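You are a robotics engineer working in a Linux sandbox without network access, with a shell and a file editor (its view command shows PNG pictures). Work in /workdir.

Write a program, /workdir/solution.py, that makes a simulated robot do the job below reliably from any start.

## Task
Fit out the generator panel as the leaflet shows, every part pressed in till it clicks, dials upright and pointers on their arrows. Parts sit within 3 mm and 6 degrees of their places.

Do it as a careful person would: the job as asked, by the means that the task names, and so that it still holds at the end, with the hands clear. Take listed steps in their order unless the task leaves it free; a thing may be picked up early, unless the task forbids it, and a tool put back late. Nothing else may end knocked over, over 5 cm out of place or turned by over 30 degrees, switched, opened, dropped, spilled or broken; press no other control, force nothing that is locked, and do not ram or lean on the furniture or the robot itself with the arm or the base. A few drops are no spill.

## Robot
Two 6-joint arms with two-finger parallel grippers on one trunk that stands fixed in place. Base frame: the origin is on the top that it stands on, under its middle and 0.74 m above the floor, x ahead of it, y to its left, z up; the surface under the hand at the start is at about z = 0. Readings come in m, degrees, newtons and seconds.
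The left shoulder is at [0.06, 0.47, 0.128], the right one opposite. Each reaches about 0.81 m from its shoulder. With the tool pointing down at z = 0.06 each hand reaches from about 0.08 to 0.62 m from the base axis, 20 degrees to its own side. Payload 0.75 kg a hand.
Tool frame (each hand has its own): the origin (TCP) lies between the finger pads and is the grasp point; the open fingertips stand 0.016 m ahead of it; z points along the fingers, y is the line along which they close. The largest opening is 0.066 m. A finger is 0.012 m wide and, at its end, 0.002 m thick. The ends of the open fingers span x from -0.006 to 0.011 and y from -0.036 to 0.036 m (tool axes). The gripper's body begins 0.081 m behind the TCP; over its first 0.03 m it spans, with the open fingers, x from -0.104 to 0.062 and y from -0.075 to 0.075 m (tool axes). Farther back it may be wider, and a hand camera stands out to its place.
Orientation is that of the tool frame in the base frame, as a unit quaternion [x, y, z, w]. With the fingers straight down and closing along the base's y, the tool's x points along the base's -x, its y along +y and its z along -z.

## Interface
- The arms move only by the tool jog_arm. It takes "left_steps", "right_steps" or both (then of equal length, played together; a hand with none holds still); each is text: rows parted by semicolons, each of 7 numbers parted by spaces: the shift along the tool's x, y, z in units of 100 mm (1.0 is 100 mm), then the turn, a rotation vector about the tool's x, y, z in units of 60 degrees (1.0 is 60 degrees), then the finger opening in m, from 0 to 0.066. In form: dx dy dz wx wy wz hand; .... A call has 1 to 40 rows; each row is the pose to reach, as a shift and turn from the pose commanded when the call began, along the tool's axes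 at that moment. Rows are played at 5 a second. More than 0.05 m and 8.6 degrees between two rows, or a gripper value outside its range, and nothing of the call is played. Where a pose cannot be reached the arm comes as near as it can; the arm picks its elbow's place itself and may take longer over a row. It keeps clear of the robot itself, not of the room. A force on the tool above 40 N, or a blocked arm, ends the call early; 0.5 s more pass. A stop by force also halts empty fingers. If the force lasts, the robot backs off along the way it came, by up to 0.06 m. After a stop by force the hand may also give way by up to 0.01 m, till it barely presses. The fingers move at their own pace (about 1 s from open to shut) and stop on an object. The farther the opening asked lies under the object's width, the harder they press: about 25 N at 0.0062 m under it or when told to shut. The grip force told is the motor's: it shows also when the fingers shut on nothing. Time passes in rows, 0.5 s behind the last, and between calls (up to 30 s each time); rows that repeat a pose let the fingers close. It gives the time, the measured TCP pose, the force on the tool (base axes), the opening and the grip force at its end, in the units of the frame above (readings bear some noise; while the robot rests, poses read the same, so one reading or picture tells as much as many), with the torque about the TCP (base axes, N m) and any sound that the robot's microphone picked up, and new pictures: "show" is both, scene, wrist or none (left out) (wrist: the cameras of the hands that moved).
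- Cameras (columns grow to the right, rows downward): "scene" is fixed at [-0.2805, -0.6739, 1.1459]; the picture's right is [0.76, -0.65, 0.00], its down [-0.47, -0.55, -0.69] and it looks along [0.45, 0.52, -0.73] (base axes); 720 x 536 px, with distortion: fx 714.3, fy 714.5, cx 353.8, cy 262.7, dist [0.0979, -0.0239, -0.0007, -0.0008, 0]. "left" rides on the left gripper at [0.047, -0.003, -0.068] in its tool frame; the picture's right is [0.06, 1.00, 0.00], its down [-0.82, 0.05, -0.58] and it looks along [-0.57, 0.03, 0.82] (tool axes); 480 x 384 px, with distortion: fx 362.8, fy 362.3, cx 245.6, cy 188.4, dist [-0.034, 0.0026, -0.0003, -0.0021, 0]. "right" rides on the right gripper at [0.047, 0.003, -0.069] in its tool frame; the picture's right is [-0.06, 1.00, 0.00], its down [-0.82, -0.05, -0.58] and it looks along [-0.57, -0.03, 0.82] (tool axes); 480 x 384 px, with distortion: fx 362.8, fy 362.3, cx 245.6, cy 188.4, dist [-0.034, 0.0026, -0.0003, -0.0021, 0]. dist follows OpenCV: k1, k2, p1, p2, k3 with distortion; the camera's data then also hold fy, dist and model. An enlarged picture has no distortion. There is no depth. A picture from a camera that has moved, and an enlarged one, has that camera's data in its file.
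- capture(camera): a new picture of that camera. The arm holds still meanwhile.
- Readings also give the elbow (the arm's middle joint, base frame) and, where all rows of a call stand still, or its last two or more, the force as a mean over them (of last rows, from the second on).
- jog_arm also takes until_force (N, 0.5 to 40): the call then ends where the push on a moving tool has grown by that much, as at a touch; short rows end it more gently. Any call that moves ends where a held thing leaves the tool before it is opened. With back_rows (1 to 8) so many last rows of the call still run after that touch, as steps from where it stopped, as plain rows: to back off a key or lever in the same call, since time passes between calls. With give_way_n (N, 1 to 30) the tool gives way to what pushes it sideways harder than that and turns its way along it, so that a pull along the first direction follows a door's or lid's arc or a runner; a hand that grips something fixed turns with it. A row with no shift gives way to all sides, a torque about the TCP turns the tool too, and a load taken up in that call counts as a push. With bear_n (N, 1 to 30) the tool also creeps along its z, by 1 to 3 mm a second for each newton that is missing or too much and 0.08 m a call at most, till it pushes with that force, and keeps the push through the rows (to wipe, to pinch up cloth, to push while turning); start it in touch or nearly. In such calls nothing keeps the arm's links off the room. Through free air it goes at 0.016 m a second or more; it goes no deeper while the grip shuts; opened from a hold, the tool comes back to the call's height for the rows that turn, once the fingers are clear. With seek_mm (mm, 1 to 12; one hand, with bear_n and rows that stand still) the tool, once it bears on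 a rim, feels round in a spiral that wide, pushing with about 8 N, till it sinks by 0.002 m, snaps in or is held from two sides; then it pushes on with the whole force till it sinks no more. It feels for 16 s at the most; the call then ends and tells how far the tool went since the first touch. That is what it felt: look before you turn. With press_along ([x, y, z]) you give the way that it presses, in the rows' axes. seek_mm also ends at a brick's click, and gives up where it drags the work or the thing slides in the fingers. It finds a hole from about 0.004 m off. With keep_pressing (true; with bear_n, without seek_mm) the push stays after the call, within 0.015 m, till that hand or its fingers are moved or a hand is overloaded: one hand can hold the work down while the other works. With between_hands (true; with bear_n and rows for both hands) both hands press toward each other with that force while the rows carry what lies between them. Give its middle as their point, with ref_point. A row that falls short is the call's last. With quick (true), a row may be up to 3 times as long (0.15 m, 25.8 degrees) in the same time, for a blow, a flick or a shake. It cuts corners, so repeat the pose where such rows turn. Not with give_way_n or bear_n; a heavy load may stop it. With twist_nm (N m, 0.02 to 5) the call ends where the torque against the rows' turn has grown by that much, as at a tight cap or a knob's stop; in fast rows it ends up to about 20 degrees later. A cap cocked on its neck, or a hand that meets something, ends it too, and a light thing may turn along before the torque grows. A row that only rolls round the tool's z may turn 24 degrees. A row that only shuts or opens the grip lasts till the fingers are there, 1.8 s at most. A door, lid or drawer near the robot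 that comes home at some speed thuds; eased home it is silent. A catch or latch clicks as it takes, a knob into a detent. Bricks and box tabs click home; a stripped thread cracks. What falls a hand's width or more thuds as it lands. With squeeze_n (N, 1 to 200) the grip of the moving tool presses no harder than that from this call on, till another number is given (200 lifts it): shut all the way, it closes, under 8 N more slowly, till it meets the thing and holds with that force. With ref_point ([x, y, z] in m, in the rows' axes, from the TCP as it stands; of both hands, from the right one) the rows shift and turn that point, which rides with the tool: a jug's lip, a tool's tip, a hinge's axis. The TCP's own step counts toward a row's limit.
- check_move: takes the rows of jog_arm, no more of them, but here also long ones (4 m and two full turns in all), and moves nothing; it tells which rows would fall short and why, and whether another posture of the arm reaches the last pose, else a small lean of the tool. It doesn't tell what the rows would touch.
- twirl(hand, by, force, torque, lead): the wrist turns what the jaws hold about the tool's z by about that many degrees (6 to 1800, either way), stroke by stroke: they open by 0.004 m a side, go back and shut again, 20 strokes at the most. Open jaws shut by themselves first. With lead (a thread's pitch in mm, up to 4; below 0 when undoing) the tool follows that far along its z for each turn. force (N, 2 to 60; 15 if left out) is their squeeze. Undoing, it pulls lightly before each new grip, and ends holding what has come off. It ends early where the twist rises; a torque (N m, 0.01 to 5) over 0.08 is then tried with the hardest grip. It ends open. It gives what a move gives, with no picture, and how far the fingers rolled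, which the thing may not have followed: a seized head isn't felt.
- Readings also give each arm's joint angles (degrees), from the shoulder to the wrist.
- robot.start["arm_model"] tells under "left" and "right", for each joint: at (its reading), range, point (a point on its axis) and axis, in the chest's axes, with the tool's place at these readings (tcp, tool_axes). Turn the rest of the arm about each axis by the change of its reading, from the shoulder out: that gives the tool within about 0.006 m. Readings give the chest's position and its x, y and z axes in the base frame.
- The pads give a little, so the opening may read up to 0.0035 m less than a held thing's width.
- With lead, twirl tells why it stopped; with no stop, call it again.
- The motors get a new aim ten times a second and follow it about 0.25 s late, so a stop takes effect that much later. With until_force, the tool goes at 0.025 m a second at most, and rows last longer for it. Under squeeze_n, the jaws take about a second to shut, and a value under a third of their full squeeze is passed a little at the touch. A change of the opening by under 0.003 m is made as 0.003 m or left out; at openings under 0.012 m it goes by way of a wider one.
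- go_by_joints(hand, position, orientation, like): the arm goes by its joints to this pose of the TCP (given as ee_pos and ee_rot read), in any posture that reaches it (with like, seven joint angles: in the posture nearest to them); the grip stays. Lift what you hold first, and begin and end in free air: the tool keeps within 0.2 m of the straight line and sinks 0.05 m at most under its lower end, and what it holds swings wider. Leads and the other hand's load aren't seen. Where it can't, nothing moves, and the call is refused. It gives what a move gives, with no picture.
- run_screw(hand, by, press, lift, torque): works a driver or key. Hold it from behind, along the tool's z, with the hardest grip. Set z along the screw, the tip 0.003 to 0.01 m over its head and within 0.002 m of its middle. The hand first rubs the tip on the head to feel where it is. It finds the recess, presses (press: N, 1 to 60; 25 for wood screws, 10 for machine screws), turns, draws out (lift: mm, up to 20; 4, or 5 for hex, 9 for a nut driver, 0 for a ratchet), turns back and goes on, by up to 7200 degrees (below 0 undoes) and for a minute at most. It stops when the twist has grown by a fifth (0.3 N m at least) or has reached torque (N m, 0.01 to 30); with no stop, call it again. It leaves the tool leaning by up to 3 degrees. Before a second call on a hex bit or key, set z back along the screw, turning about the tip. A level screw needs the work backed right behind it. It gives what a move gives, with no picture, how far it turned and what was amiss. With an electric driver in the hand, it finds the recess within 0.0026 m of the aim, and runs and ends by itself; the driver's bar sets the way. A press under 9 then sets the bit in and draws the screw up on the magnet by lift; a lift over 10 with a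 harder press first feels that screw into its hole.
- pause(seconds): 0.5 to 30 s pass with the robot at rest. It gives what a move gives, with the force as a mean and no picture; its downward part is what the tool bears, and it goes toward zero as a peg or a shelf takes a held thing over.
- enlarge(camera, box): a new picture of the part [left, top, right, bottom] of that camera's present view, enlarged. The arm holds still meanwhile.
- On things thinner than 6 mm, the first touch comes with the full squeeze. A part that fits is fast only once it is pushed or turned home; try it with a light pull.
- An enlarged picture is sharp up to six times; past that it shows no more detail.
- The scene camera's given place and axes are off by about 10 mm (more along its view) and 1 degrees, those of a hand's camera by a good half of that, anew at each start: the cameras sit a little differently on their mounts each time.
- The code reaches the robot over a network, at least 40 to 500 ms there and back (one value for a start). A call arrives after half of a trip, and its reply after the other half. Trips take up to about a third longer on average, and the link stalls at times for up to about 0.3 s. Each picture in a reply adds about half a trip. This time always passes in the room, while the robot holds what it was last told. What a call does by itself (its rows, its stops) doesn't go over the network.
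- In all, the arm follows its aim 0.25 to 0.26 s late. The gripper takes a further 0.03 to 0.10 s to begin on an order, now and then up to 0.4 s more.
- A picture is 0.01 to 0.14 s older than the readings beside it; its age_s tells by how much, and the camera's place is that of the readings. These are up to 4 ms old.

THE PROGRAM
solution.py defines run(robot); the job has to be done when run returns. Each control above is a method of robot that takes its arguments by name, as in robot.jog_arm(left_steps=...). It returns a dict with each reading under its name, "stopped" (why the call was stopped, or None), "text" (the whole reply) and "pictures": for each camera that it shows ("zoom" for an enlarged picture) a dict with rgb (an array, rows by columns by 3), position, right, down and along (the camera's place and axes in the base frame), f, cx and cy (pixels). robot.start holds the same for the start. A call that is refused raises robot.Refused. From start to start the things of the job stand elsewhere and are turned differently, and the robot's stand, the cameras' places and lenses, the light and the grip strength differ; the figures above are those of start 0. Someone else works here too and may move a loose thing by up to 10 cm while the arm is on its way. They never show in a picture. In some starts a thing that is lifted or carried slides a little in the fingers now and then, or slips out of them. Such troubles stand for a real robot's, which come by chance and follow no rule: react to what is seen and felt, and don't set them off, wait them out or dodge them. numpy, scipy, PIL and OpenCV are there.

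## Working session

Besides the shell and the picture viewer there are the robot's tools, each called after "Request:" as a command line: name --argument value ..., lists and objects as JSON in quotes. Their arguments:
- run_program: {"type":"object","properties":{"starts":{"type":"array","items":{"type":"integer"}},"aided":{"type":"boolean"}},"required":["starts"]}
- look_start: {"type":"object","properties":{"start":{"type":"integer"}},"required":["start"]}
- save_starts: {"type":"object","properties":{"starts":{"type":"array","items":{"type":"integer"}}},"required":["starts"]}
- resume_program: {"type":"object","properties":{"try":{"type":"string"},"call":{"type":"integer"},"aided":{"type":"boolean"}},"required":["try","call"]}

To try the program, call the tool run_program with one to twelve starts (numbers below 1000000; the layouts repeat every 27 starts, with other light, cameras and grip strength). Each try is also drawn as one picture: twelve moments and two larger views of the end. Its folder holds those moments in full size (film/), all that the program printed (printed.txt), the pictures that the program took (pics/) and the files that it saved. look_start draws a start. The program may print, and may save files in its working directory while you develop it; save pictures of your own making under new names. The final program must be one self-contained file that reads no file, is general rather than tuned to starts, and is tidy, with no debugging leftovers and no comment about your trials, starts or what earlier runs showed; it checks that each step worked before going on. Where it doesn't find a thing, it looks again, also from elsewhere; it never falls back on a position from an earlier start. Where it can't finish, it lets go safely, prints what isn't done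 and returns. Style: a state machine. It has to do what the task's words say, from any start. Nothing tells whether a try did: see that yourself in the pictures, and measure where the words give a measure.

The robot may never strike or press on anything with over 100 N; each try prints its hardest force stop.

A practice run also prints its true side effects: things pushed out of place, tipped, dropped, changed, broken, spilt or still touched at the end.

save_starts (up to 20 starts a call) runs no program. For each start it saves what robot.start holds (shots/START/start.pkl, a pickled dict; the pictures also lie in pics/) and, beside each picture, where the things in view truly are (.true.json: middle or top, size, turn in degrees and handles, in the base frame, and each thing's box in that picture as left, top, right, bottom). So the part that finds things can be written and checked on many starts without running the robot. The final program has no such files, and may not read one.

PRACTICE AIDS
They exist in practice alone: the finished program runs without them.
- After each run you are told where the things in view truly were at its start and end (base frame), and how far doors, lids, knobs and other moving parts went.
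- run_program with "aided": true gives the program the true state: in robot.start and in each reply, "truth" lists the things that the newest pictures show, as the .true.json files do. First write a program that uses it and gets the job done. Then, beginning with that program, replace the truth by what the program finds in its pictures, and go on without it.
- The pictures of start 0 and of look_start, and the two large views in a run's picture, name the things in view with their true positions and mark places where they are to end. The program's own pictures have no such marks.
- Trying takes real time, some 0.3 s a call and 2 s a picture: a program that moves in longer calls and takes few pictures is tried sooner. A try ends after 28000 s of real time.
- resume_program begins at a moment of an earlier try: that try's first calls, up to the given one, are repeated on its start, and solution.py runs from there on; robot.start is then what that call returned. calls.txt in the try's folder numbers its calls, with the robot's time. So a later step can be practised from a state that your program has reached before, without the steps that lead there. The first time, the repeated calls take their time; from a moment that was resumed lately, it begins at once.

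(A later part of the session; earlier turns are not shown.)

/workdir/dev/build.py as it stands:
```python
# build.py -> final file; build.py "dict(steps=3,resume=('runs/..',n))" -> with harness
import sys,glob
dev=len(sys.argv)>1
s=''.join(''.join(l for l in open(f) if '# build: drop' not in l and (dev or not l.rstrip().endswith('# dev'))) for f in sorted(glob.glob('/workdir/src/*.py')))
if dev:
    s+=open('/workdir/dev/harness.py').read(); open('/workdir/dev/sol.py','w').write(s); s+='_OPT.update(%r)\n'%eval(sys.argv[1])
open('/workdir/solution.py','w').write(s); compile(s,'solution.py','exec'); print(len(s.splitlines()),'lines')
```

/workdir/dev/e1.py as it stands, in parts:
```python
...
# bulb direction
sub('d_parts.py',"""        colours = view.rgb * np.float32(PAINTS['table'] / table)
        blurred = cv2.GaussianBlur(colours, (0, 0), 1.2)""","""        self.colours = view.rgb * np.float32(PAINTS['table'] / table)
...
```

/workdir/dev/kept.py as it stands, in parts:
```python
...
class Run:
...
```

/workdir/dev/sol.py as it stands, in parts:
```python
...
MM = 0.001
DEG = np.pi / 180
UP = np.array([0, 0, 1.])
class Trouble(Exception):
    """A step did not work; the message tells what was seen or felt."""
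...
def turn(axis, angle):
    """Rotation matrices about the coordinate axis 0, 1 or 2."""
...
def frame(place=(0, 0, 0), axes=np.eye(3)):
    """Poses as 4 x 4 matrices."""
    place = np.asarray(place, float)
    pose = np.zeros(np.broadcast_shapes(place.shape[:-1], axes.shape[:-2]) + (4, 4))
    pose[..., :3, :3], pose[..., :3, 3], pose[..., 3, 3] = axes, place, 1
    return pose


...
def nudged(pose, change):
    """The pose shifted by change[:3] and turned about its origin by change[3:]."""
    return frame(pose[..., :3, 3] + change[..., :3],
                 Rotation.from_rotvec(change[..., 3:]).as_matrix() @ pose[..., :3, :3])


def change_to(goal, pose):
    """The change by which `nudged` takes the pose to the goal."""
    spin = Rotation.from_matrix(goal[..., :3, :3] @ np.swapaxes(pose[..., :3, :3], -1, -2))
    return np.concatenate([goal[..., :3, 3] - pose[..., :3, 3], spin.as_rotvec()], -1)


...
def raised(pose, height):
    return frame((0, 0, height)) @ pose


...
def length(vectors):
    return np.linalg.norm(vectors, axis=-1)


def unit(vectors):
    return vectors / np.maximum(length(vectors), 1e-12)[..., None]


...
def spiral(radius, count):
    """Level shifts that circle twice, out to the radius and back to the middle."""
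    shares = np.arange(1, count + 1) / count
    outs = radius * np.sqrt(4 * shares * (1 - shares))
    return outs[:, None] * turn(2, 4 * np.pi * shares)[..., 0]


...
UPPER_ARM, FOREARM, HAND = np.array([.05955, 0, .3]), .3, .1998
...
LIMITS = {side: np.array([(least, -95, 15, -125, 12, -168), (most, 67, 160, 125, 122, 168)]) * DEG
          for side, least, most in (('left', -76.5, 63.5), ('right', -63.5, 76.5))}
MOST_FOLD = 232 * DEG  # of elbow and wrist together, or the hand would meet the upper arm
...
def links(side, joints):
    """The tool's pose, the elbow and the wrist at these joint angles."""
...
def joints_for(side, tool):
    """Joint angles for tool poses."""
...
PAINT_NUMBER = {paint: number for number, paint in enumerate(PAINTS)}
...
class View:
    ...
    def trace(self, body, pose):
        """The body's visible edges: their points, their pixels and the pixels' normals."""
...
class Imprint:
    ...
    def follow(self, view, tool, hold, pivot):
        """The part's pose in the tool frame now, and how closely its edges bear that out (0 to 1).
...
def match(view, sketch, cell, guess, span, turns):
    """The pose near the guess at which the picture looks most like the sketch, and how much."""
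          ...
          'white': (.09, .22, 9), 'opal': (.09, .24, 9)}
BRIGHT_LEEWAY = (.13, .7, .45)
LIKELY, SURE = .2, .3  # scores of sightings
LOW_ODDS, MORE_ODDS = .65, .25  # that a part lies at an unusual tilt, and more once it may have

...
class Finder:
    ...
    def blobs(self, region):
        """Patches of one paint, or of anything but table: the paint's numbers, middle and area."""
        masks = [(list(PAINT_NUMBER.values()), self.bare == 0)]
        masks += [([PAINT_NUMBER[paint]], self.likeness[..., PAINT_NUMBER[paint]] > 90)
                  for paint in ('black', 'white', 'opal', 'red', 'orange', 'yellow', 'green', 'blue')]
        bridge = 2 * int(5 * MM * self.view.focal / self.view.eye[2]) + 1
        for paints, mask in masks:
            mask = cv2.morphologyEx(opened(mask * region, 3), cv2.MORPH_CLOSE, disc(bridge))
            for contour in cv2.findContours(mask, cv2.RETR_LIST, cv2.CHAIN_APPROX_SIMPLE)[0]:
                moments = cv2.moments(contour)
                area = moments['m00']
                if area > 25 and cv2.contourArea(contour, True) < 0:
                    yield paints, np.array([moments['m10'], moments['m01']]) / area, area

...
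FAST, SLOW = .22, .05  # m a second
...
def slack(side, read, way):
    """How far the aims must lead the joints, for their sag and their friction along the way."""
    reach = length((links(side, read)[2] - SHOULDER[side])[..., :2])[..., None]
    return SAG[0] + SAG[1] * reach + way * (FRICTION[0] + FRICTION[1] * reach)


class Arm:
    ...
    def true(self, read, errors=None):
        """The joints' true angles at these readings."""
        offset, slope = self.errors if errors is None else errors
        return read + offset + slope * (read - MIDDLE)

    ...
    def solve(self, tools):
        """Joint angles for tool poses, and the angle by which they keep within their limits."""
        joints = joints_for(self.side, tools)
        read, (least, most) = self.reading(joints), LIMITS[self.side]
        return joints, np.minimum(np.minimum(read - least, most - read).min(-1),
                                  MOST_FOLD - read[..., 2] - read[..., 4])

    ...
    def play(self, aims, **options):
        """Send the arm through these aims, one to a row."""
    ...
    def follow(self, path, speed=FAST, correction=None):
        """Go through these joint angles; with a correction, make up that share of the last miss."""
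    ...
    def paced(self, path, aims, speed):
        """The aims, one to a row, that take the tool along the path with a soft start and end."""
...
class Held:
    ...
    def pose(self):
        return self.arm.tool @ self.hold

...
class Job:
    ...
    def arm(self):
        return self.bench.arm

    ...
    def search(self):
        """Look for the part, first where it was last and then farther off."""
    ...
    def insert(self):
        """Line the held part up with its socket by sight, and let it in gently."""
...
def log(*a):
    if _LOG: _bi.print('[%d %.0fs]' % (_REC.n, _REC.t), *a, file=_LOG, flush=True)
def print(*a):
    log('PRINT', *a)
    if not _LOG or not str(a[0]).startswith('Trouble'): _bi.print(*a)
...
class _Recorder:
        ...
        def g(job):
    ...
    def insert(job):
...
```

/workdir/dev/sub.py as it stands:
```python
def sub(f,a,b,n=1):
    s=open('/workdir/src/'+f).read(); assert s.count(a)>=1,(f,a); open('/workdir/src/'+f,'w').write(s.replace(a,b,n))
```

```bash
cd /workdir; awk -F'[[ ]' '$2>=348&&$2<380' runs/042_start127/log.txt | cut -c1-190; echo; cat > /tmp/a.py <<'EOF'
import glob,re
for r in sorted(glob.glob('/workdir/runs/03[39]_*')+glob.glob('/workdir/runs/042_*')):
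    S={}
    for l in open(r+'/log.txt'):
        m=re.search(r'== \w+ (.*) cpu',l)
        if m: kind=m[1]
        m=re.search(r'verify (True|False).* (\S+?) *\]',l)
        if m and ('knob' in kind or 'gauge' in kind): S.setdefault(kind[:5],[]).append(float(m[2]))
    print(r[14:].replace('start',''),*[' '.join('%g'%x for x in v)+' |' for k,v in S.items()],end='   ')
EOF
python3 /tmp/a.py; echo; awk -F'[[ ]' '$2>=1070' runs/042_start133/log.txt | grep "askew\|verify\|pushed\|face" | cut -c1-150; sed -n '/    def press(/,/^    def [a-oq-z]/p' src/f_arm.py
```

```text
[348 650s]    < jog_arm heard: snap
[348 650s] bear 12 [-0.18  0.19 -0.96] drift [-0.43 -0.1  -1.35 -0.53 -0.4  -0.02] [4.3, -4.9, 16.8]
[349 652s] pressed True short -0.6
[352 656s] == verify bulb cpu 64
[353 656s] verify True paint 0.28 share 0.80 [ 0.15  0.06 -0.67 -0.17 -0.3   0.  ]
[353 656s] == choose bulb cpu 65
[353 656s] == examine bulb cpu 65
[355 661s] study left [('black knob', 0.52, 1.0), ('bulb', 0.34, -0.0)]
[355 661s] == pick bulb cpu 66
[355 661s] leg bulb [505. 485.   6.] -0.0 left lean 40 roll 0 w 13+16 gap 13.0 [0.38 0.39 0.  ] [0. 0. 1.]
[357 669s] confirm share 0.66 paint 0.66 [  1.06  -2.92  -0.13   0.     0.   -10.49]
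[363 688s]    < jog_arm stopped in row 3 (left hand): the force on the tool passed its limit at 41 N (the readings are from after the stop); the commanded pose is now the measured one
[364 689s] PRINT Trouble: the left arm was halted: stopped in row 3 (left hand): the force on the tool passed its limit at 41 N (the readings are from after the stop); the commanded pose is 
[364 689s] == recover bulb cpu 67
[367 694s] == choose bulb cpu 67
[367 694s] == examine bulb cpu 67
[369 697s] study left [('black knob', 0.5, 1.0), ('bulb', 0.41, 0.0)]
[369 697s] == pick bulb cpu 69
[369 697s] leg bulb [505. 483.   6.] 0.0 left lean -15 roll 0 w 13+16 gap 24.0 [0.38 0.39 0.  ] [-0.26  0.97  0.  ]
[371 702s] confirm share 0.76 paint 0.64 [-0.28  0.19 -0.41  0.    0.01  0.87]
[375 708s] at grasp [-1.03  0.38 -0.07 -0.08  0.26  0.11]
[377 710s] grip share 0.72 [ 0.21  0.09  0.57 -0.02  0.34 -0.35] opening 11.9

033_13 1 1 | -0 -0.5 | -0 0 |   033_17 -0 -0.5 | -0.5 -0 | 1 -0.5 |   033_18 -0.5 -0.5 | -0.5 -0.5 | -1 0 |   033_19 -0 0.5 0.5 | 0.5 -1 | -3 1 1 |   033_20 0.5 0.5 | 0.5 -0.5 | -0.5 0.5 |   033_21 -0 -0 -0.5 | -0.5 1.5 | 2 2 |   033_25 0 -0 0.5 | -1 -1 | 0.5 0.5 |   033_26 0.5 0.5 0.5 | -0.5 -1 | -1.5 -1 |   033_4 -0 -0 | 1.5 1 | -1.5 -1 |   039_27 0.5 0.5 | 0.5 -2 | 0 -0.5 |   039_28 1 1 1.5 | -0.5 0.5 | 1 1 |   039_29 -0.5 0 | 0.5 -0.5 | -0 1 |   039_30 0 0 | -0.5 0 | -0.5 -0 |   039_31 0 0.5 0.5 | 0 2 | -1 -2 |   039_32 -0 -0 | 1 0 | 0.5 0.5 |   039_33 -0 0.5 | -0 -0.5 | -3.5 1 0.5 |   039_34 -0 0 |   039_35 -0 -0.5 | -0 -1 | 1.5 1 |   042_126 0.5 0 | 0.5 1 | -1 -0.5 |   042_127 -0 0 | -1.5 -1 | 0 0.5 |   042_128 0 -0.5 | 1 2.5 | 0.5 1 |   042_129 0 -0 -1 | -1 -0.5 | 2.5 3.5 |   042_130 -0.5 -0.5 | -0 -0 | -1 -2.5 |   042_131 -0 0 0 | -1.5 0 | -2.5 -0 0 |   042_132 0.5 -0 | -2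 -3 | 0 -1 |   042_133 -0.5 -0 | 3 -3 -4 | -2 -3.5 |   042_134 0 -0 -0.5 | -2 -0.5 | 1 0 |   
[1074 1808s] face 0.91 turned 0.5
[1074 1808s] askew 3.1
[1079 1816s] == verify black knob cpu 124
[1080 1816s] verify False paint 0.83 share 0.87 [-0.    0.09  1.14  0.26 -0.43 -3.  ]
[1090 1832s] pushed True [ 0.08 -0.65 -1.05 -1.22  0.59  0.01]
[1093 1837s] == verify black knob cpu 125
[1094 1837s] verify True paint 0.84 share 0.84 [-0.09 -0.06 -0.15  0.08 -0.63 -4.  ]
[1111 1870s] face 0.80 turned 1.5
[1114 1874s] face 0.77 turned -0.0
[1120 1884s] face 0.83 turned -4.0
[1120 1884s] askew -3.7
[1125 1891s] == verify grey knob cpu 129
[1126 1891s] verify False paint 0.74 share 0.81 [ 0.38 -0.2   0.72  0.79 -0.24 -2.  ]
[1135 1905s] pushed True [ 0.52 -0.73  0.13 -0.46  0.12  0.24]
[1138 1910s] == verify grey knob cpu 129
[1139 1910s] verify True paint 0.74 share 0.77 [-0.1  -0.09 -0.54  0.65 -0.01 -3.5 ]
    def press(self, forces, sway=0.):
        """Push straight down with one force after the other till it clicks, then ease off.

        The soft joints give way sideways as well as upward, so they are driven aslant.
        """
        places = links(self.side, self.joints + 1e-4 * np.eye(7, 6))[0][:, :3, 3]
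        levers = places[:6] - places[6]
        way = unit(-(levers[:, 2] / STIFFNESS) @ levers)
        way = unit(np.r_[way[:2], min(way[2], -1.4 * length(way[:2]))])
        along = way @ links(self.side, self.aim + self.joints - self.read)[0][:3, :3]
        shifts = np.vstack([np.zeros((5, 3)), spiral(sway, 16 if sway else 4)])
        aims = joints_for(self.side, frame(shifts) @ links(self.side, self.aim)[0])
        clicks = self.clicks
        before = self.tool  # dev
        for force in forces:
            self.play(aims, bear_n=-force * way[2], press_along=along.tolist())
            log('bear', force, way, 'drift', change_to(self.tool, before) / doubt(1, 1), self.reply[self.side + '_ft_force'])  # dev
            if self.clicks > clicks or self.reply['stopped']:
                break
        self.relax()

    def picture(self):
        """An undistorted picture, and the joints' readings that go with it."""
        picture = self.robot.enlarge(camera=self.side, box=[0, 0, 480, 384])['pictures']['zoom']
        self.read = joints_for(self.side, camera_pose(picture) @ inverse(self.told_mount))
        return picture

    def look(self):
```

```bash
cd /workdir/dev; python3 calls.py /workdir/runs/042_start127 356 367 | cut -c1-250; sed -n 357,365p ../runs/042_start127/calls.txt | tr '\n' ';'; python3 kept.py /workdir/runs/042_start127 357 369; sed -n '/    def play(/,/    def press(/p' ../src/f_arm.py
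```

```text
356 jog_arm left 18 last -0.213 -0.065 0.383 -0.583 0.443 1.267 0.029 | pos [485.3 493.6  50.2] q [ -3.4   7.  128.6  64.   15.9 100.6] F [-0.5 -0.4  2.2] open 29.0  
358 jog_arm left 4 last -0.144 -0.268 0.122 -0.002 -0.047 0.132 0.029 | pos [475.  516.9  32.8] q [  1.5   8.2 129.9  59.1  12.2 116.6] F [ 0.6 -2.3  2.1] open 29.0  
359 jog_arm left 24 last -0.069 -0.078 0.106 0.022 0.018 -1.842 0.029 | pos [475.  530.5  22.3] q [  2.9  10.3 130.1  70.8  12.   -3.5] F [4.7 5.2 4.1] open 26.6  
360 jog_arm left 14 last -0.532 -0.417 -0.117 0.385 0.022 -1.817 0.029 | pos [471.2 480.3  22.8] q [  5.    8.9 129.9 -41.6  11.   -2.1] F [-5.7 19.6 17.4] open 30.4  
361 jog_arm left 12 last -0.328 -0.420 -0.065 0.285 0.030 -1.442 0.029 | pos [505.5 455.2  41.9] q [   2.4   10.6  130.3 -125.4   11.8   -8.3] F [-3.1  0.6  3.1] open 29.4  
362 jog_arm left 15 last -0.582 0.309 -0.108 -0.372 -0.041 1.818 0.029 | pos [464.5 449.9  19. ] q [ -0.8   8.8 129.5 -20.4  12.2  -5.1] F [ -1.5 -21.2  22.6] open 24.1  
363 jog_arm left 14 last -0.570 0.358 -0.117 -0.383 -0.021 1.805 0.029 | pos [463.9 452.   19. ] q [ -1.1   8.7 129.5 -14.5  12.1  -6.2] F [-0.8  1.6 -2.1] open 28.7 stopped in row 3 (left hand): the force on the tool passed its limit at 41 N (the re
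364 go_by_joints left 1 last  | pos [464.  452.2  19. ] q [ -0.9   8.8 129.5 -15.6  12.1  -5.2] F [0.5 1.2 0.6] open 23.8  
365 jog_arm left 1 last 0.000 -0.000 0.000 -0.000 0.000 -0.000 0.030 | pos [464.1 451.6  19.1] q [ -1.1   8.7 129.5 -14.8  12.1  -6. ] F [ 1.   0.5 -1.4] open 29.4  
366 jog_arm left 4 last -0.108 -0.048 -0.150 0.005 -0.014 0.002 0.030 | pos [462.6 452.3  28.5] q [ -1.1   7.1 129.  -11.4  14.5  -9.3] F [-0.1  0.6 -8.9] open 29.7  
367 jog_arm left 4 last -0.108 -0.053 -0.210 0.000 0.000 0.001 0.030 | pos [461.8 452.3  51.6] q [ -1.1   3.7 127.7  -8.6  19.3 -12.4] F [-0.7  0.1 -8.3] open 29.7  
357 668.8 s enlarge;358 670.6 s jog_arm;359 676.2 s jog_arm;360 680.0 s jog_arm;361 683.2 s jog_arm;362 686.9 s jog_arm;363 688.1 s jog_arm;364 689.1 s go_by_joints;365 690.3 s jog_arm;    def play(self, aims, **options):
        """Send the arm through these aims, one to a row."""
        while len(aims):
            poses = inverse(links(self.side, self.aim)[0]) @ links(self.side, aims[:MOST_ROWS])[0]
            turns = Rotation.from_matrix(poses[:, :3, :3]).as_rotvec()
            count = min(len(poses), 1 + np.argmax(np.r_[length(turns) > 110 * DEG, True]))
            table = np.c_[poses[:, :3, 3] / .1, turns / (60 * DEG), np.full(len(poses), self.grip)]
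            rows = ';'.join(' '.join(f'{x:.6f}' for x in row) for row in table[:count])
            self.note(self.robot.jog_arm(**{self.side + '_steps': rows}, **options))
            self.aim, aims = aims[count - 1], aims[count:]
            halt = 'out of reach' if 'out of reach' in self.reply['text'] else self.reply['stopped']
            if halt and 'bear_n' not in options:
                self.relax()
                raise Trouble(f'the {self.side} arm was halted: {halt}')

    def follow(self, path, speed=FAST, correction=None):
        """Go through these joint angles; with a correction, make up that share of the last miss."""
        path = densely([self.wanted, *self.reading(np.array(path))], .2 * DEG)
        ways = np.array(list(itertools.accumulate(
            np.diff(path, axis=0), lambda way, step: np.clip(way + step / (.15 * DEG), -1, 1),
            initial=self.way)))
        miss = change_to(*links(self.side, np.array([self.wanted, self.read]))[0])
        trim = np.zeros(6) if correction is None else self.trim + correction * miss
        trim = np.clip(trim, -MOST_TRIM, MOST_TRIM)
        leading = links(self.side, path + slack(self.side, path, ways))[0]
        aims = joints_for(self.side, nudged(leading, np.linspace(self.trim, trim, len(path))))
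        aims = np.clip(aims, *LIMITS[self.side])
        aims[0], self.wanted, self.way, self.trim = self.aim, path[-1], ways[-1], trim
        self.play(self.paced(path, aims, speed))

    def paced(self, path, aims, speed):
        """The aims, one to a row, that take the tool along the path with a soft start and end."""
        tools, aimed = links(self.side, path)[0], links(self.side, aims)[0]
        steps, jumps = change_to(tools[1:], tools[:-1]), change_to(aimed[1:], aimed[:-1])
        rows = np.maximum.reduce([
            length(steps[:, :3]) * ROW_RATE / speed, length(jumps[:, :3]) * ROW_RATE / FAST,
            length(jumps[:, 3:]) / (7 * DEG), np.abs(np.diff(aims, axis=0)).max(1) / (8 * DEG)])
        clock = np.r_[0, np.cumsum(rows + 1e-9)]
        steady = np.ones(max(0, int(clock[-1] - 1.4)))
        shares = np.r_[.4, .8, steady, .8, .4] if clock[-1] > 1 else np.r_[.7, .3]
        ticks = np.cumsum(shares) / shares.sum() * clock[-1]
        return np.stack([np.interp(ticks, clock, column) for column in aims.T], 1)

    def glide(self, goal, speed=SLOW, correction=0.):
        """Take the tool straight to the pose."""
        start = links(self.side, self.true(self.wanted))[0]
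        poses = nudged(start, np.linspace(0, change_to(goal, start), 9)[1:])
        self.follow(joints_for(self.side, poses), speed, correction)

    def home_in(self, goal, back, gaps):
        """Come up to the pose in steps, from so far along `back`, each making up the last miss."""
        for count, gap in enumerate(gaps):
            self.glide(frame(gap * MM * back) @ goal, correction=.8 if count else 0)

    def make_up(self, goal, leeway):
        """Try for the pose once more if it was missed by more than the leeway; gives the miss."""
        if length(goal[:3, 3] - self.tool[:3, 3]) > leeway:
            self.glide(goal, correction=.8)
        return goal[:3, 3] - self.tool[:3, 3]

    def lift(self, height):
        """Go straight up."""
        start = links(self.side, self.true(self.wanted))[0]
        self.glide(raised(start, min(height, 12 * MM)))
        if height > 12 * MM:
            self.glide(raised(start, height), 2 * SLOW)

    def set_grip(self, opening):
        self.grip = float(np.clip(opening, 0, WIDE_OPEN))
        self.play(self.aim[None])

    def stir(self, goal, radius):
        """Circle slowly round the pose."""
        self.follow(joints_for(self.side, frame(spiral(radius, 48)) @ goal), SLOW / 4)

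    def press(self, forces, sway=0.):
```

View /workdir/v/m.jpg

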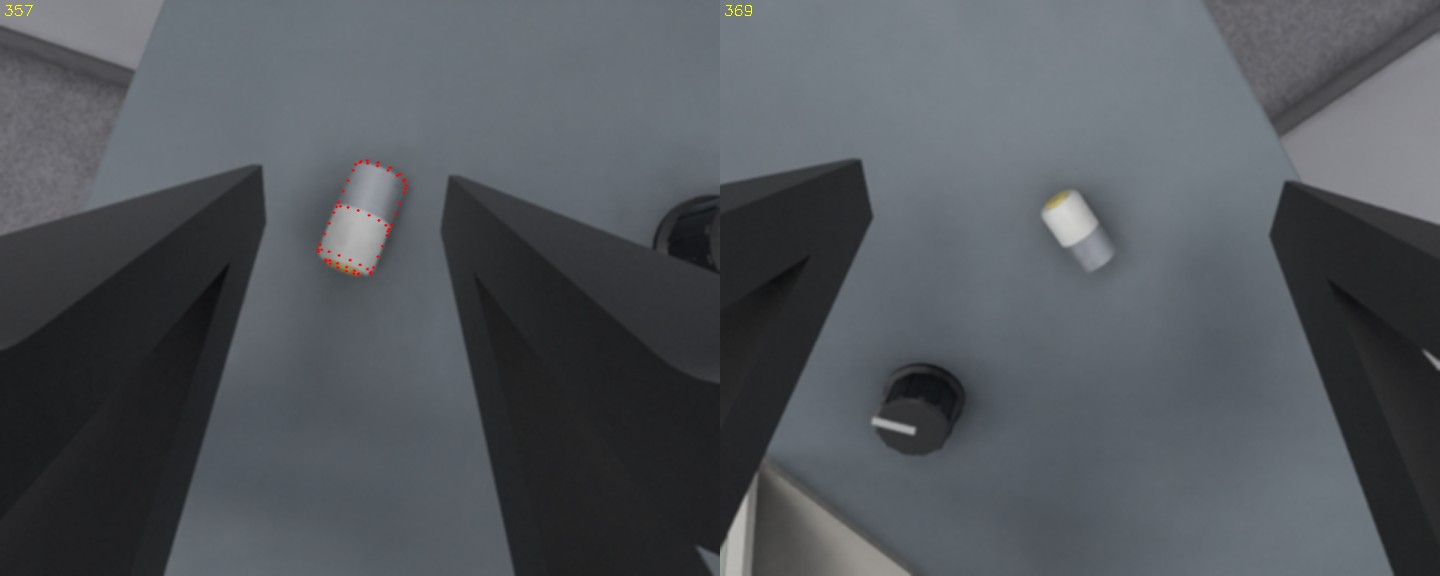

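```bash
cd /workdir; sed -n '1,118p' src/f_arm.py; grep -n "LIMITS\|def joints_for" src/*.py | cut -c1-120; sed -n '/^def joints_for/,/^def [a-ik-z]/p' src/a_geometry.py; grep -n -B1 -A6 "^LIMITS" src/a_geometry.py
```

```text
from e_room import *  # build: drop


# ---------------------------------------------------------------------- arms

WIDE_OPEN = 66 * MM
ROW_RATE, MOST_ROWS = 5, 40
FAST, SLOW = .22, .05  # m a second
MOST_TRIM = doubt(10, 3)  # by which the aim is moved to make up for misses

# The joints' lag behind their aims: a fixed part and a part for each metre of reach.
SAG = np.array([[0, .22, -.25, 0, -.07, 0], [0, -3.1, 0, 0, 0, 0]]) * DEG
FRICTION = np.array([[.12, .35, .3, .15, .18, .12], [0, 1.4, 0, 0, 0, 0]]) * DEG
STIFFNESS = np.array([200, 300, 450, 35, 50, 25])  # N m for each radian

# The joints' errors: an offset at the middle posture and a slope from there.
ERROR_DOUBT = np.array([[1.2, .6, .4, 2.5, 1.5, 1.5], [.3, .3, .3, .5, .5, .3]]) * DEG
MIDDLE = np.array([0, 10, 90, 0, 80, 0]) * DEG


def slack(side, read, way):
    """How far the aims must lead the joints, for their sag and their friction along the way."""
    reach = length((links(side, read)[2] - SHOULDER[side])[..., :2])[..., None]
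    return SAG[0] + SAG[1] * reach + way * (FRICTION[0] + FRICTION[1] * reach)


class Arm:
    """One arm with its camera.

    Poses and joints are true ones, but for three in the motors' terms: `read` is what they
    tell, `wanted` what they should tell, and `aim` what they were told.
    """

    def __init__(self, robot, side):
        self.robot, self.side, self.grip, self.load = robot, side, WIDE_OPEN, NO_LOAD
        self.errors, self.clicks, self.table = np.zeros_like(ERROR_DOUBT), 0, None
        self.note(robot.start)
        self.told_mount = (inverse(links(side, self.read)[0])
                           @ camera_pose(robot.start['pictures'][side]))
        self.mount, self.mounted, self.hand_view = self.told_mount, False, None
        self.relax()

    def note(self, reply):
        """Take in the readings and the sounds."""
        tool = frame(reply[self.side + '_ee_pos'],
                     Rotation.from_quat(reply[self.side + '_ee_rot']).as_matrix())
        self.read, self.opening = joints_for(self.side, tool), reply[self.side + '_opening']
        self.reply = reply
        heard = reply['text'].partition('heard:')[2].partition('\n')[0]
        self.clicks += 'snap' in heard or 'click' in heard

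    def relax(self):
        """Aim at where the arm is, which also ends any push."""
        self.wanted, self.way, self.trim = self.read, np.zeros(6), np.zeros(6)
        self.aim = np.clip(self.read + slack(self.side, self.read, self.way), *LIMITS[self.side])
        pose = links(self.side, self.aim)[0]
        self.note(self.robot.go_by_joints(
            hand=self.side, position=pose[:3, 3].tolist(),
            orientation=Rotation.from_matrix(pose[:3, :3]).as_quat().tolist(),
            like=self.reply[self.side + '_joint angles']))

    def true(self, read, errors=None):
        """The joints' true angles at these readings."""
        offset, slope = self.errors if errors is None else errors
        return read + offset + slope * (read - MIDDLE)

    def reading(self, joints):
        return (joints - self.errors[0] + self.errors[1] * MIDDLE) / (1 + self.errors[1])

    def solve(self, tools):
        """Joint angles for tool poses, and the angle by which they keep within their limits."""
        joints = joints_for(self.side, tools)
        read, (least, most) = self.reading(joints), LIMITS[self.side]
        return joints, np.minimum(np.minimum(read - least, most - read).min(-1),
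                                  MOST_FOLD - read[..., 2] - read[..., 4])

    @property
    def joints(self):
        return self.true(self.read)

    @property
    def tool(self):
        return links(self.side, self.joints)[0]

    def play(self, aims, **options):
        """Send the arm through these aims, one to a row."""
        while len(aims):
            poses = inverse(links(self.side, self.aim)[0]) @ links(self.side, aims[:MOST_ROWS])[0]
            turns = Rotation.from_matrix(poses[:, :3, :3]).as_rotvec()
            count = min(len(poses), 1 + np.argmax(np.r_[length(turns) > 110 * DEG, True]))
            table = np.c_[poses[:, :3, 3] / .1, turns / (60 * DEG), np.full(len(poses), self.grip)]
            rows = ';'.join(' '.join(f'{x:.6f}' for x in row) for row in table[:count])
            self.note(self.robot.jog_arm(**{self.side + '_steps': rows}, **options))
            self.aim, aims = aims[count - 1], aims[count:]
            halt = 'out of reach' if 'out of reach' in self.reply['text'] else self.reply['stopped']
            if halt and 'bear_n' not in options:
                self.relax()
                raise Trouble(f'the {self.side} arm was halted: {halt}')

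    def follow(self, path, speed=FAST, correction=None):
        """Go through these joint angles; with a correction, make up that share of the last miss."""
        path = densely([self.wanted, *self.reading(np.array(path))], .2 * DEG)
        ways = np.array(list(itertools.accumulate(
            np.diff(path, axis=0), lambda way, step: np.clip(way + step / (.15 * DEG), -1, 1),
            initial=self.way)))
        miss = change_to(*links(self.side, np.array([self.wanted, self.read]))[0])
        trim = np.zeros(6) if correction is None else self.trim + correction * miss
        trim = np.clip(trim, -MOST_TRIM, MOST_TRIM)
        leading = links(self.side, path + slack(self.side, path, ways))[0]
        aims = joints_for(self.side, nudged(leading, np.linspace(self.trim, trim, len(path))))
        aims = np.clip(aims, *LIMITS[self.side])
        aims[0], self.wanted, self.way, self.trim = self.aim, path[-1], ways[-1], trim
        self.play(self.paced(path, aims, speed))

    def paced(self, path, aims, speed):
        """The aims, one to a row, that take the tool along the path with a soft start and end."""
        tools, aimed = links(self.side, path)[0], links(self.side, aims)[0]
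        steps, jumps = change_to(tools[1:], tools[:-1]), change_to(aimed[1:], aimed[:-1])
src/a_geometry.py:128:LIMITS = {side: np.array([(least, -95, 15, -125, 12, -168), (most, 67, 160, 125, 122, 168)]) * DEG
src/a_geometry.py:149:def joints_for(side, tool):
src/f_arm.py:55:        self.aim = np.clip(self.read + slack(self.side, self.read, self.way), *LIMITS[self.side])
src/f_arm.py:73:        read, (least, most) = self.reading(joints), LIMITS[self.side]
src/f_arm.py:111:        aims = np.clip(aims, *LIMITS[self.side])
def joints_for(side, tool):
    """Joint angles for tool poses."""
    reach = tool[..., :3, 3] - HAND * tool[..., :3, 2] - SHOULDER[side]
    upper, crook = length(UPPER_ARM), np.arctan2(UPPER_ARM[0], UPPER_ARM[2])
    cosine = (length(reach) ** 2 - upper ** 2 - FOREARM ** 2) / (2 * upper * FOREARM)
    fold = np.arccos(np.clip(cosine, -1, 1))
    slope = (np.arctan2(length(reach[..., :2]), reach[..., 2])
             - np.arctan2(FOREARM * np.sin(fold), upper + FOREARM * np.cos(fold)))
    waist = bearing(reach)
    hand = turn(1, -slope - fold) @ turn(2, -waist) @ tool[..., :3, :3]
    return np.stack([waist, slope - crook, fold + crook, bearing(hand[..., 2]),
                     np.arccos(np.clip(hand[..., 2, 2], -1, 1)),
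                     np.arctan2(hand[..., 2, 1], -hand[..., 2, 0])], -1)
127-# The least and the greatest reading of each joint that keeps the arm off the robot's body.
128:LIMITS = {side: np.array([(least, -95, 15, -125, 12, -168), (most, 67, 160, 125, 122, 168)]) * DEG
129-          for side, least, most in (('left', -76.5, 63.5), ('right', -63.5, 76.5))}
130-MOST_FOLD = 232 * DEG  # of elbow and wrist together, or the hand would meet the upper arm
131-
132-
133-def tool_axes(heading, lean=0.):
134-    """Fingers down, camera looking toward the heading; a lean turns the camera downward."""
```

```bash
cd /workdir; cd dev; cat > /tmp/a.py <<'EOF'
import sys; sys.path.insert(0,'/workdir/dev')
from kept import *; import re,collections
for run in sorted(glob.glob('/workdir/runs/039_*')+glob.glob('/workdir/runs/042_*')):
    L=rec(run); st=[(int(m[1]),m[2]) for m in (re.match(r'\[(\d+) \S+ == (\w+)',l) for l in open(run+'/log.txt')) if m]; C=collections.Counter()
    for k,(name,arg,r) in enumerate(L[1:],1):
        if name!='jog_arm': continue
        side='left' if 'left_steps' in arg else 'right'
        q=joints_for(side,frame(r[side+'_ee_pos'],Rotation.from_quat(r[side+'_ee_rot']).as_matrix())); lo,hi=LIMITS[side]
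        s=[n for c,n in st if c<k][-1]
        for j in range(6):
            if q[j]-lo[j]<.5*DEG: C[s,'%d-'%j]+=1
            if hi[j]-q[j]<.5*DEG: C[s,'%d+'%j]+=1
        if 12.5*DEG<q[4]<18*DEG and s in('pick','set_down','insert','push'): C[s,'p<18']+=1
    print(run[14:],' '.join('%s:%s:%d'%(*k,v) for k,v in C.items() if k[0] not in('prepare','examine','search')))
print(HAND,FOREARM,[ (j['range']) for j in L[0]['arm_model']['left']['joints']] if 'joints' in L[0]['arm_model']['left'] else str(L[0]['arm_model']['left'])[:600])
EOF
python3 /tmp/a.py; grep -n "joints_for\|\.glide(\|home_in(" ../src/*.py | grep -v "# dev" | cut -c8-130
```

```text
039_start27 
039_start28 pick:p<18:9
039_start29 set_down:4+:1
039_start30 
039_start31 
039_start32 pick:p<18:8
039_start33 
039_start34 
039_start35 
042_start126 
042_start127 pick:p<18:1 pick:4-:6 pick:3-:1 recover:4-:1
042_start128 pick:p<18:1
042_start129 pick:5-:5 pick:p<18:5
042_start130 
042_start131 
042_start132 
042_start133 
042_start134 pick:5-:8
0.1998 0.3 {'at': [10.23, 2.6, 0.0, 79.64, -0.05, 98.38, 10.1], 'range': [[-175.0, 175.0], [-104.0, 70.0], [0.0, 0.0], [2.0, 178.0], [-175.0, 175.0], [-105.0, 126.0], [-175.0, 175.0]], 'point': [[0.06, 0.47, -0.048], [0.06, 0.47, 0.0], [0.06, 0.47, 0.0], [0.1319, 0.457, 0.297], [0.3269, 0.4218, 0.324], [0.4244, 0.4042, 0.3375], [0.4233, 0.4045, 0.2328]], 'axis': [[0.0, 0.0, -1.0], [0.1776, 0.9841, 0.0], [0.0, 0.0, 0.0], [0.1776, 0.9841, 0.0], [-0.9751, 0.1759, -0.135], [0.1775, 0.9841, 0.0008], [0.0105, -0.0027, 0.9999]], 'slides': [False, False, False, False, False, False, False], 'tcp': [0.4224, 0.4048
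a_geometry.py:149:def joints_for(side, tool):
f_arm.py:47:        self.read, self.opening = joints_for(self.side, tool), reply[self.side + '_opening']
f_arm.py:72:        joints = joints_for(self.side, tools)
f_arm.py:110:        aims = joints_for(self.side, nudged(leading, np.linspace(self.trim, trim, len(path))))
f_arm.py:132:        self.follow(joints_for(self.side, poses), speed, correction)
f_arm.py:134:    def home_in(self, goal, back, gaps):
f_arm.py:137:            self.glide(frame(gap * MM * back) @ goal, correction=.8 if count else 0)
f_arm.py:142:            self.glide(goal, correction=.8)
f_arm.py:148:        self.glide(raised(start, min(height, 12 * MM)))
f_arm.py:150:            self.glide(raised(start, height), 2 * SLOW)
f_arm.py:158:        self.follow(joints_for(self.side, frame(spiral(radius, 48)) @ goal), SLOW / 4)
f_arm.py:171:        aims = joints_for(self.side, frame(shifts) @ links(self.side, self.aim)[0])
f_arm.py:184:        self.read = joints_for(self.side, camera_pose(picture) @ inverse(self.told_mount))
h_scene.py:62:        self.go(room, joints_for(self.arm.side, home))
i_job.py:201:        arm.home_in(grasp, back, (24, 13, 5, 0))
i_job.py:225:        arm.home_in(self.landing_pose(room), UP, (20, 12))
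i_job.py:229:            arm.glide(raised(goal, gap * MM), correction=.8)
i_job.py:251:            arm.home_in(self.socket_pose(kind.mouth), UP, (20, 14))
i_job.py:273:            arm.glide(goal)
i_job.py:274:            arm.glide(raised(goal, -rest), SLOW / 2)
i_job.py:325:        arm.home_in(goal, UP, (20, 12, 6, 2, -1))
i_job.py:367:            self.arm.glide(raised(self.arm.tool, -drop))
i_job.py:486:            arm.glide(raised(mouth, gap * MM), correction=.8)
i_job.py:491:        arm.glide(raised(mouth, -DIP), SLOW / 3, correction=.5)
```

```bash
cd /workdir; python3 - <<'EOF'
import sys; sys.path.insert(0,'/workdir/dev')
from sub import sub
sub('f_arm.py','''        aims = joints_for(self.side, nudged(leading, np.linspace(self.trim, trim, len(path))))
        aims = np.clip(aims, *LIMITS[self.side])
        aims[0], self.wanted, self.way, self.trim = self.aim, path[-1], ways[-1], trim
        self.play(self.paced(path, aims, speed))
''','''        aims = self.aims_for(nudged(leading, np.linspace(self.trim, trim, len(path))), path)
        aims[0], self.wanted, self.way, self.trim = self.aim, path[-1], ways[-1], trim
        self.play(self.paced(path, aims, speed))

    def aims_for(self, poses, near):
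        """Aims near the given ones; where the wrist cannot turn so far, the tool keeps its place."""
        for _ in range(4):
            aims = near + (joints_for(self.side, poses) - near + np.pi) % (2 * np.pi) - np.pi
            aims[:, 3:] = np.clip(aims, *LIMITS[self.side])[:, 3:]
            poses = frame(poses[:, :3, 3], links(self.side, aims)[0][:, :3, :3])
        return np.clip(aims, *LIMITS[self.side])
''')
sub('f_arm.py','''    def glide(self, goal, speed=SLOW, correction=0.):
        """Take the tool straight to the pose."""
        start = links(self.side, self.true(self.wanted))[0]
        poses = nudged(start, np.linspace(0, change_to(goal, start), 9)[1:])
        self.follow(joints_for(self.side, poses), speed, correction)

    def home_in(self, goal, back, gaps):
        """Come up to the pose in steps, from so far along `back`, each making up the last miss."""
''','''    def trace(self, poses, speed, correction=None):
        """Take the tool through these poses, with no joint going the long way round."""
        path = np.unwrap([self.true(self.wanted), *joints_for(self.side, poses)], axis=0)
        self.follow(path[1:], speed, correction)

    def glide(self, goal, speed=SLOW, correction=0.):
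        """Take the tool straight to the pose."""
        start = links(self.side, self.true(self.wanted))[0]
        self.trace(nudged(start, np.linspace(0, change_to(goal, start), 9)[1:]), speed, correction)

    def home_in(self, goal, back, gaps):
        """Come up to the pose in steps, from so far along `back`, each making up the last miss."""
        if self.solve(goal)[1] < -2 * DEG:
            raise Trouble(f'the pose that is needed lies beyond the {self.side} arm\\'s reach')
''')
sub('f_arm.py','''        self.follow(joints_for(self.side, frame(spiral(radius, 48)) @ goal), SLOW / 4)
''','''        self.trace(frame(spiral(radius, 48)) @ goal, SLOW / 4)
''')
sub('f_arm.py','''        aims = joints_for(self.side, frame(shifts) @ links(self.side, self.aim)[0])
''','''        aims = self.aims_for(frame(shifts) @ links(self.side, self.aim)[0], self.aim)
''')
sub('f_arm.py','''f'the pose that is needed lies beyond the {self.side} arm\\'s reach\'''','''f'the {self.side} arm cannot reach the pose that is needed\'''')
sub('d_parts.py',"""        masks += [([PAINT_NUMBER[paint]], self.likeness[..., PAINT_NUMBER[paint]] > 90)
                  for paint in ('black', 'white', 'opal', 'red', 'orange', 'yellow', 'green', 'blue')]""","""        masks += [([PAINT_NUMBER[paint]], self.likeness[..., PAINT_NUMBER[paint]] > 90)
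                  for paint in STRIKING_PAINTS]""")
sub('d_parts.py',"""BRIGHT_LEEWAY = (.13, .7, .45)
""","""BRIGHT_LEEWAY = (.13, .7, .45)
STRIKING_PAINTS = 'black', 'white', 'opal', 'red', 'orange', 'yellow', 'green', 'blue'
""")
EOF
python3 dev/build.py && python3 dev/lint.py; python3 dev/build.py "dict(until=2800)"; cd dev; cat > t_lim.py <<'EOF'
# straight moves from near the joint limits: how far does the commanded tool leave its line?
from kept import *; import sol; sol.log=lambda *a:None
job=Run('/workdir/runs/042_start127').job(355); arm=job.bench.arms['left']; rng=np.random.default_rng(0); lo,hi=LIMITS['left']
def trial(q,goal_of):
    arm.read=arm.wanted=arm.aim=q; arm.way=np.zeros(6); arm.trim=np.zeros(6); arm.aim=np.clip(q+slack('left',q,arm.way),lo,hi); got=[]
    arm.play=lambda aims,**k:got.append(aims); s=arm.tool; g=goal_of(s); arm.glide(g)
    A=np.vstack([arm.aim,*got]); T=links('left',arm.true(A-slack('left',A,arm.way)))[0]; d=unit(g[:3,3]-s[:3,3]); e=T[:,:3,3]-s[:3,3]
    return length(e-np.outer(e@d,d))[1:].max()/MM, len(A), length(change_to(T[-1],g)[3:])/DEG
for j,v in ((4,lo[4]+DEG),(4,hi[4]-DEG),(5,lo[5]+DEG),(3,hi[3]-DEG),(None,0)):
    R=[]
    while len(R)<150:
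        q=rng.uniform(lo+5*DEG,hi-5*DEG)
        if j: q[j]=v
        T=links('left',q)[0]
        if not(0<T[2,3]<.1 and T[2,2]<-.6 and q[2]+q[4]<MOST_FOLD and q[2]>35*DEG): continue
        R.append(trial(q,lambda s:raised(s,46*MM))+trial(q,lambda s:frame(s[:3,3]-.02*UP,turn(2,rng.uniform(-12,12)*DEG)@s[:3,:3])))
    print(j,round(v/DEG),'lift off/rows/turn, approach off/rows/turn: median',np.median(R,0),'max',np.max(R,0))
EOF
python3 t_lim.py; cp sol.py /tmp/sol_new.py; cp /tmp/sol_base.py sol.py; echo BEFORE; python3 t_lim.py; cp /tmp/sol_new.py sol.py
```

```text
2393 lines
long 1317 """Aims near the given ones; where the wrist canno
2541 lines
4 13 lift off/rows/turn, approach off/rows/turn: median [0.47 8.   0.01 1.01 6.5  1.84] max [ 2.07 11.   30.96  6.22 17.   64.64]
4 121 lift off/rows/turn, approach off/rows/turn: median [0.58 8.   5.75 0.32 5.   0.  ] max [ 2.62  8.    9.9   3.28  6.   12.49]
5 -167 lift off/rows/turn, approach off/rows/turn: median [0.31 8.   0.02 0.43 5.   0.  ] max [ 1.57  8.   35.22  4.95 10.   38.26]
3 124 lift off/rows/turn, approach off/rows/turn: median [1.02 8.   0.   1.57 5.   9.44] max [ 2.09 10.   32.57  7.28 11.   62.38]
None 0 lift off/rows/turn, approach off/rows/turn: median [0.26 8.   0.01 0.4  5.   0.  ] max [ 1.67  8.    5.72  2.3   7.   14.3 ]
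BEFORE
4 13 lift off/rows/turn, approach off/rows/turn: median [0.47 8.   0.01 5.19 7.   1.74] max [  2.07 140.    10.07  41.9   59.    47.36]
4 121 lift off/rows/turn, approach off/rows/turn: median [15.74  8.    5.7   0.46  5.    0.  ] max [32.45  8.   10.03 45.91  6.   17.81]
5 -167 lift off/rows/turn, approach off/rows/turn: median [0.3  8.   0.02 0.43 5.   0.  ] max [  1.57 139.    11.77  35.87 140.    33.79]
3 124 lift off/rows/turn, approach off/rows/turn: median [ 1.01  8.    0.   14.93  5.    9.54] max [  2.09  58.    11.49  91.17 120.    52.62]
None 0 lift off/rows/turn, approach off/rows/turn: median [0.26 8.   0.01 0.41 5.   0.  ] max [ 1.67  8.    5.72  4.29 54.    9.84]
```

```bash
cd /workdir; python3 - <<'EOF'
import sys; sys.path.insert(0,'/workdir/dev')
from sub import sub
sub('f_arm.py','''"""Aims near the given ones; where the wrist cannot turn so far, the tool keeps its place."""''','''"""Aims near the given ones. Even where the wrist is at a limit, they keep to the places."""''')
EOF
python3 dev/build.py && python3 dev/lint.py; python3 dev/build.py "dict(until=800, resume=('runs/042_start127',355))"
```

```text
2393 lines
2541 lines
```

Request:
resume_program --try "042_start127" --call 355

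```text
start 127: the program ran to its end; ended at 806 s after 96 calls; force stops 0; side effects: gp bulb is still touched; picture: runs/043_start127/film.png
truly, at the start (base frame, m): generator panel middle [0.278, 0.123, 0.033], turned -179.0 degrees; square speed meter middle [0.25, 0.277, 0.02], turned -164.0 degrees; round oil gauge middle [0.546, -0.152, 0.02], turned -4.0 degrees; alarm buzzer middle [0.044, 0.283, 0.017], turned 62.0 degrees; red mushroom button middle [0.134, -0.088, 0.024], turned -79.0 degrees; panel bulb middle [0.499, 0.486, 0.007], turned -3.0 degrees; panel bulb middle [0.194, -0.207, 0.007], turned -36.0 degrees; panel bulb middle [0.327, 0.33, 0.007], turned 101.0 degrees; panel bulb middle [0.356, -0.207, 0.007], turned -85.0 degrees; white lamp lens middle [0.54, -0.215, 0.014], turned 72.0 degrees; green lamp lens middle [0.242, 0.474, 0.014], turned -153.0 degrees; orange lamp lens middle [0.25, -0.183, 0.014], turned -102.0 degrees; red lamp lens middle [0.254, 0.349, 0.014], turned 2.0 degrees; blue push button middle [0.32, -0.106, 0.013], turned -106.0 degrees; green push button middle [0.17, 0.362, 0.013], turned 80.0 degrees; red push button middle [0.238, -0.118, 0.013], turned 175.0 degrees
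truly, at the end (base frame, m): generator panel middle [0.278, 0.123, 0.033], turned -179.0 degrees; square speed meter middle [0.397, 0.064, 0.044], turned -179.0 degrees; round oil gauge middle [0.321, 0.063, 0.044], turned -180.0 degrees; alarm buzzer middle [0.249, 0.062, 0.049], turned 162.0 degrees; red mushroom button middle [0.167, 0.061, 0.056], turned -79.0 degrees; panel bulb middle [0.351, 0.129, 0.064], turned 20.0 degrees; panel bulb middle [0.406, 0.13, 0.064], turned 72.0 degrees; panel bulb middle [0.326, 0.329, 0.052], turned -16.0 degrees; panel bulb middle [0.356, -0.207, 0.007], turned -85.0 degrees; white lamp lens middle [0.54, -0.215, 0.014], turned 72.0 degrees; green lamp lens middle [0.242, 0.474, 0.014], turned -153.0 degrees; orange lamp lens middle [0.25, -0.183, 0.014], turned -102.0 degrees; red lamp lens middle [0.254, 0.349, 0.014], turned 2.0 degrees; blue push button middle [0.32, -0.106, 0.013], turned -106.0 degrees; green push button middle [0.17, 0.362, 0.013], turned 80.0 degrees; red push button middle [0.238, -0.118, 0.013], turned 175.0 degrees
```

```bash
cd /workdir; grep -v "^\[[0-9]* [0-9]*s\] \(hold\|panel\|face\)" runs/043_start127/log.txt | head -22 | cut -c1-170; python3 dev/build.py && python3 dev/lint.py; cp solution.py dev/final_044.py; rm -rf src_044; cp -r src src_044; md5sum solution.py
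```

```text
[355 0s] == pick bulb cpu 1
[355 0s] leg bulb [505. 485.   6.] -0.0 left lean 40 roll 0 w 13+16 gap 13.0 [0.38 0.39 0.  ] [0. 0. 1.]
[357 667s] confirm share 0.65 paint 0.74 [ 0.91 -2.87 -0.08  0.    0.01 -9.61]
[357 667s] PRINT Trouble: the left arm cannot reach the pose that is needed
[357 667s] == recover bulb cpu 3
[360 673s] == choose bulb cpu 3
[360 673s] == examine bulb cpu 3
[362 675s] study left [('bulb', 0.41, 0.0)]
[362 675s] == pick bulb cpu 4
[362 675s] leg bulb [507. 483.   6.] 0.0 left lean -15 roll 0 w 13+16 gap 24.0 [0.38 0.39 0.  ] [-0.26  0.97  0.  ]
[365 685s] confirm share 0.73 paint 0.68 [-2.25 -0.09 -0.52  0.    0.    0.42]
[369 691s] at grasp [ 0.58  0.53 -0.33  0.06 -0.32  0.04]
[371 693s] grip share 0.69 [-0.1  -0.04  0.56  0.01  0.36  0.12] opening 11.5
[374 696s] == set_down bulb cpu 6
[381 706s] at landing [ 0.21  0.76  0.37 -0.06 -0.13  0.31] tilt 89.9
[384 711s] == examine bulb cpu 6
[386 713s] study left [('yellow button', 0.46, 0.1), ('bulb', 0.45, 0.0), ('bulb', 0.4, 0.0)]
[386 713s] == pick bulb cpu 7
[386 713s] leg bulb [383. 382.   6.] 0.0 left lean -50 roll 0 w 13+16 gap 14.7 [0.35 0.45 0.  ] [0. 0. 1.]
[388 719s] confirm share 0.82 paint 0.49 [-0.37  0.74 -1.49 -0.   -0.    0.42]
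[392 725s] at grasp [ 0.23  0.47 -0.35  0.05  0.    0.06]
[394 726s] grip share 0.84 [ 0.16  0.16  0.09 -0.12 -0.02 -0.4 ] opening 11.5
2393 lines
3e3dd770131088fb6edf0f23f7787198  solution.py
```

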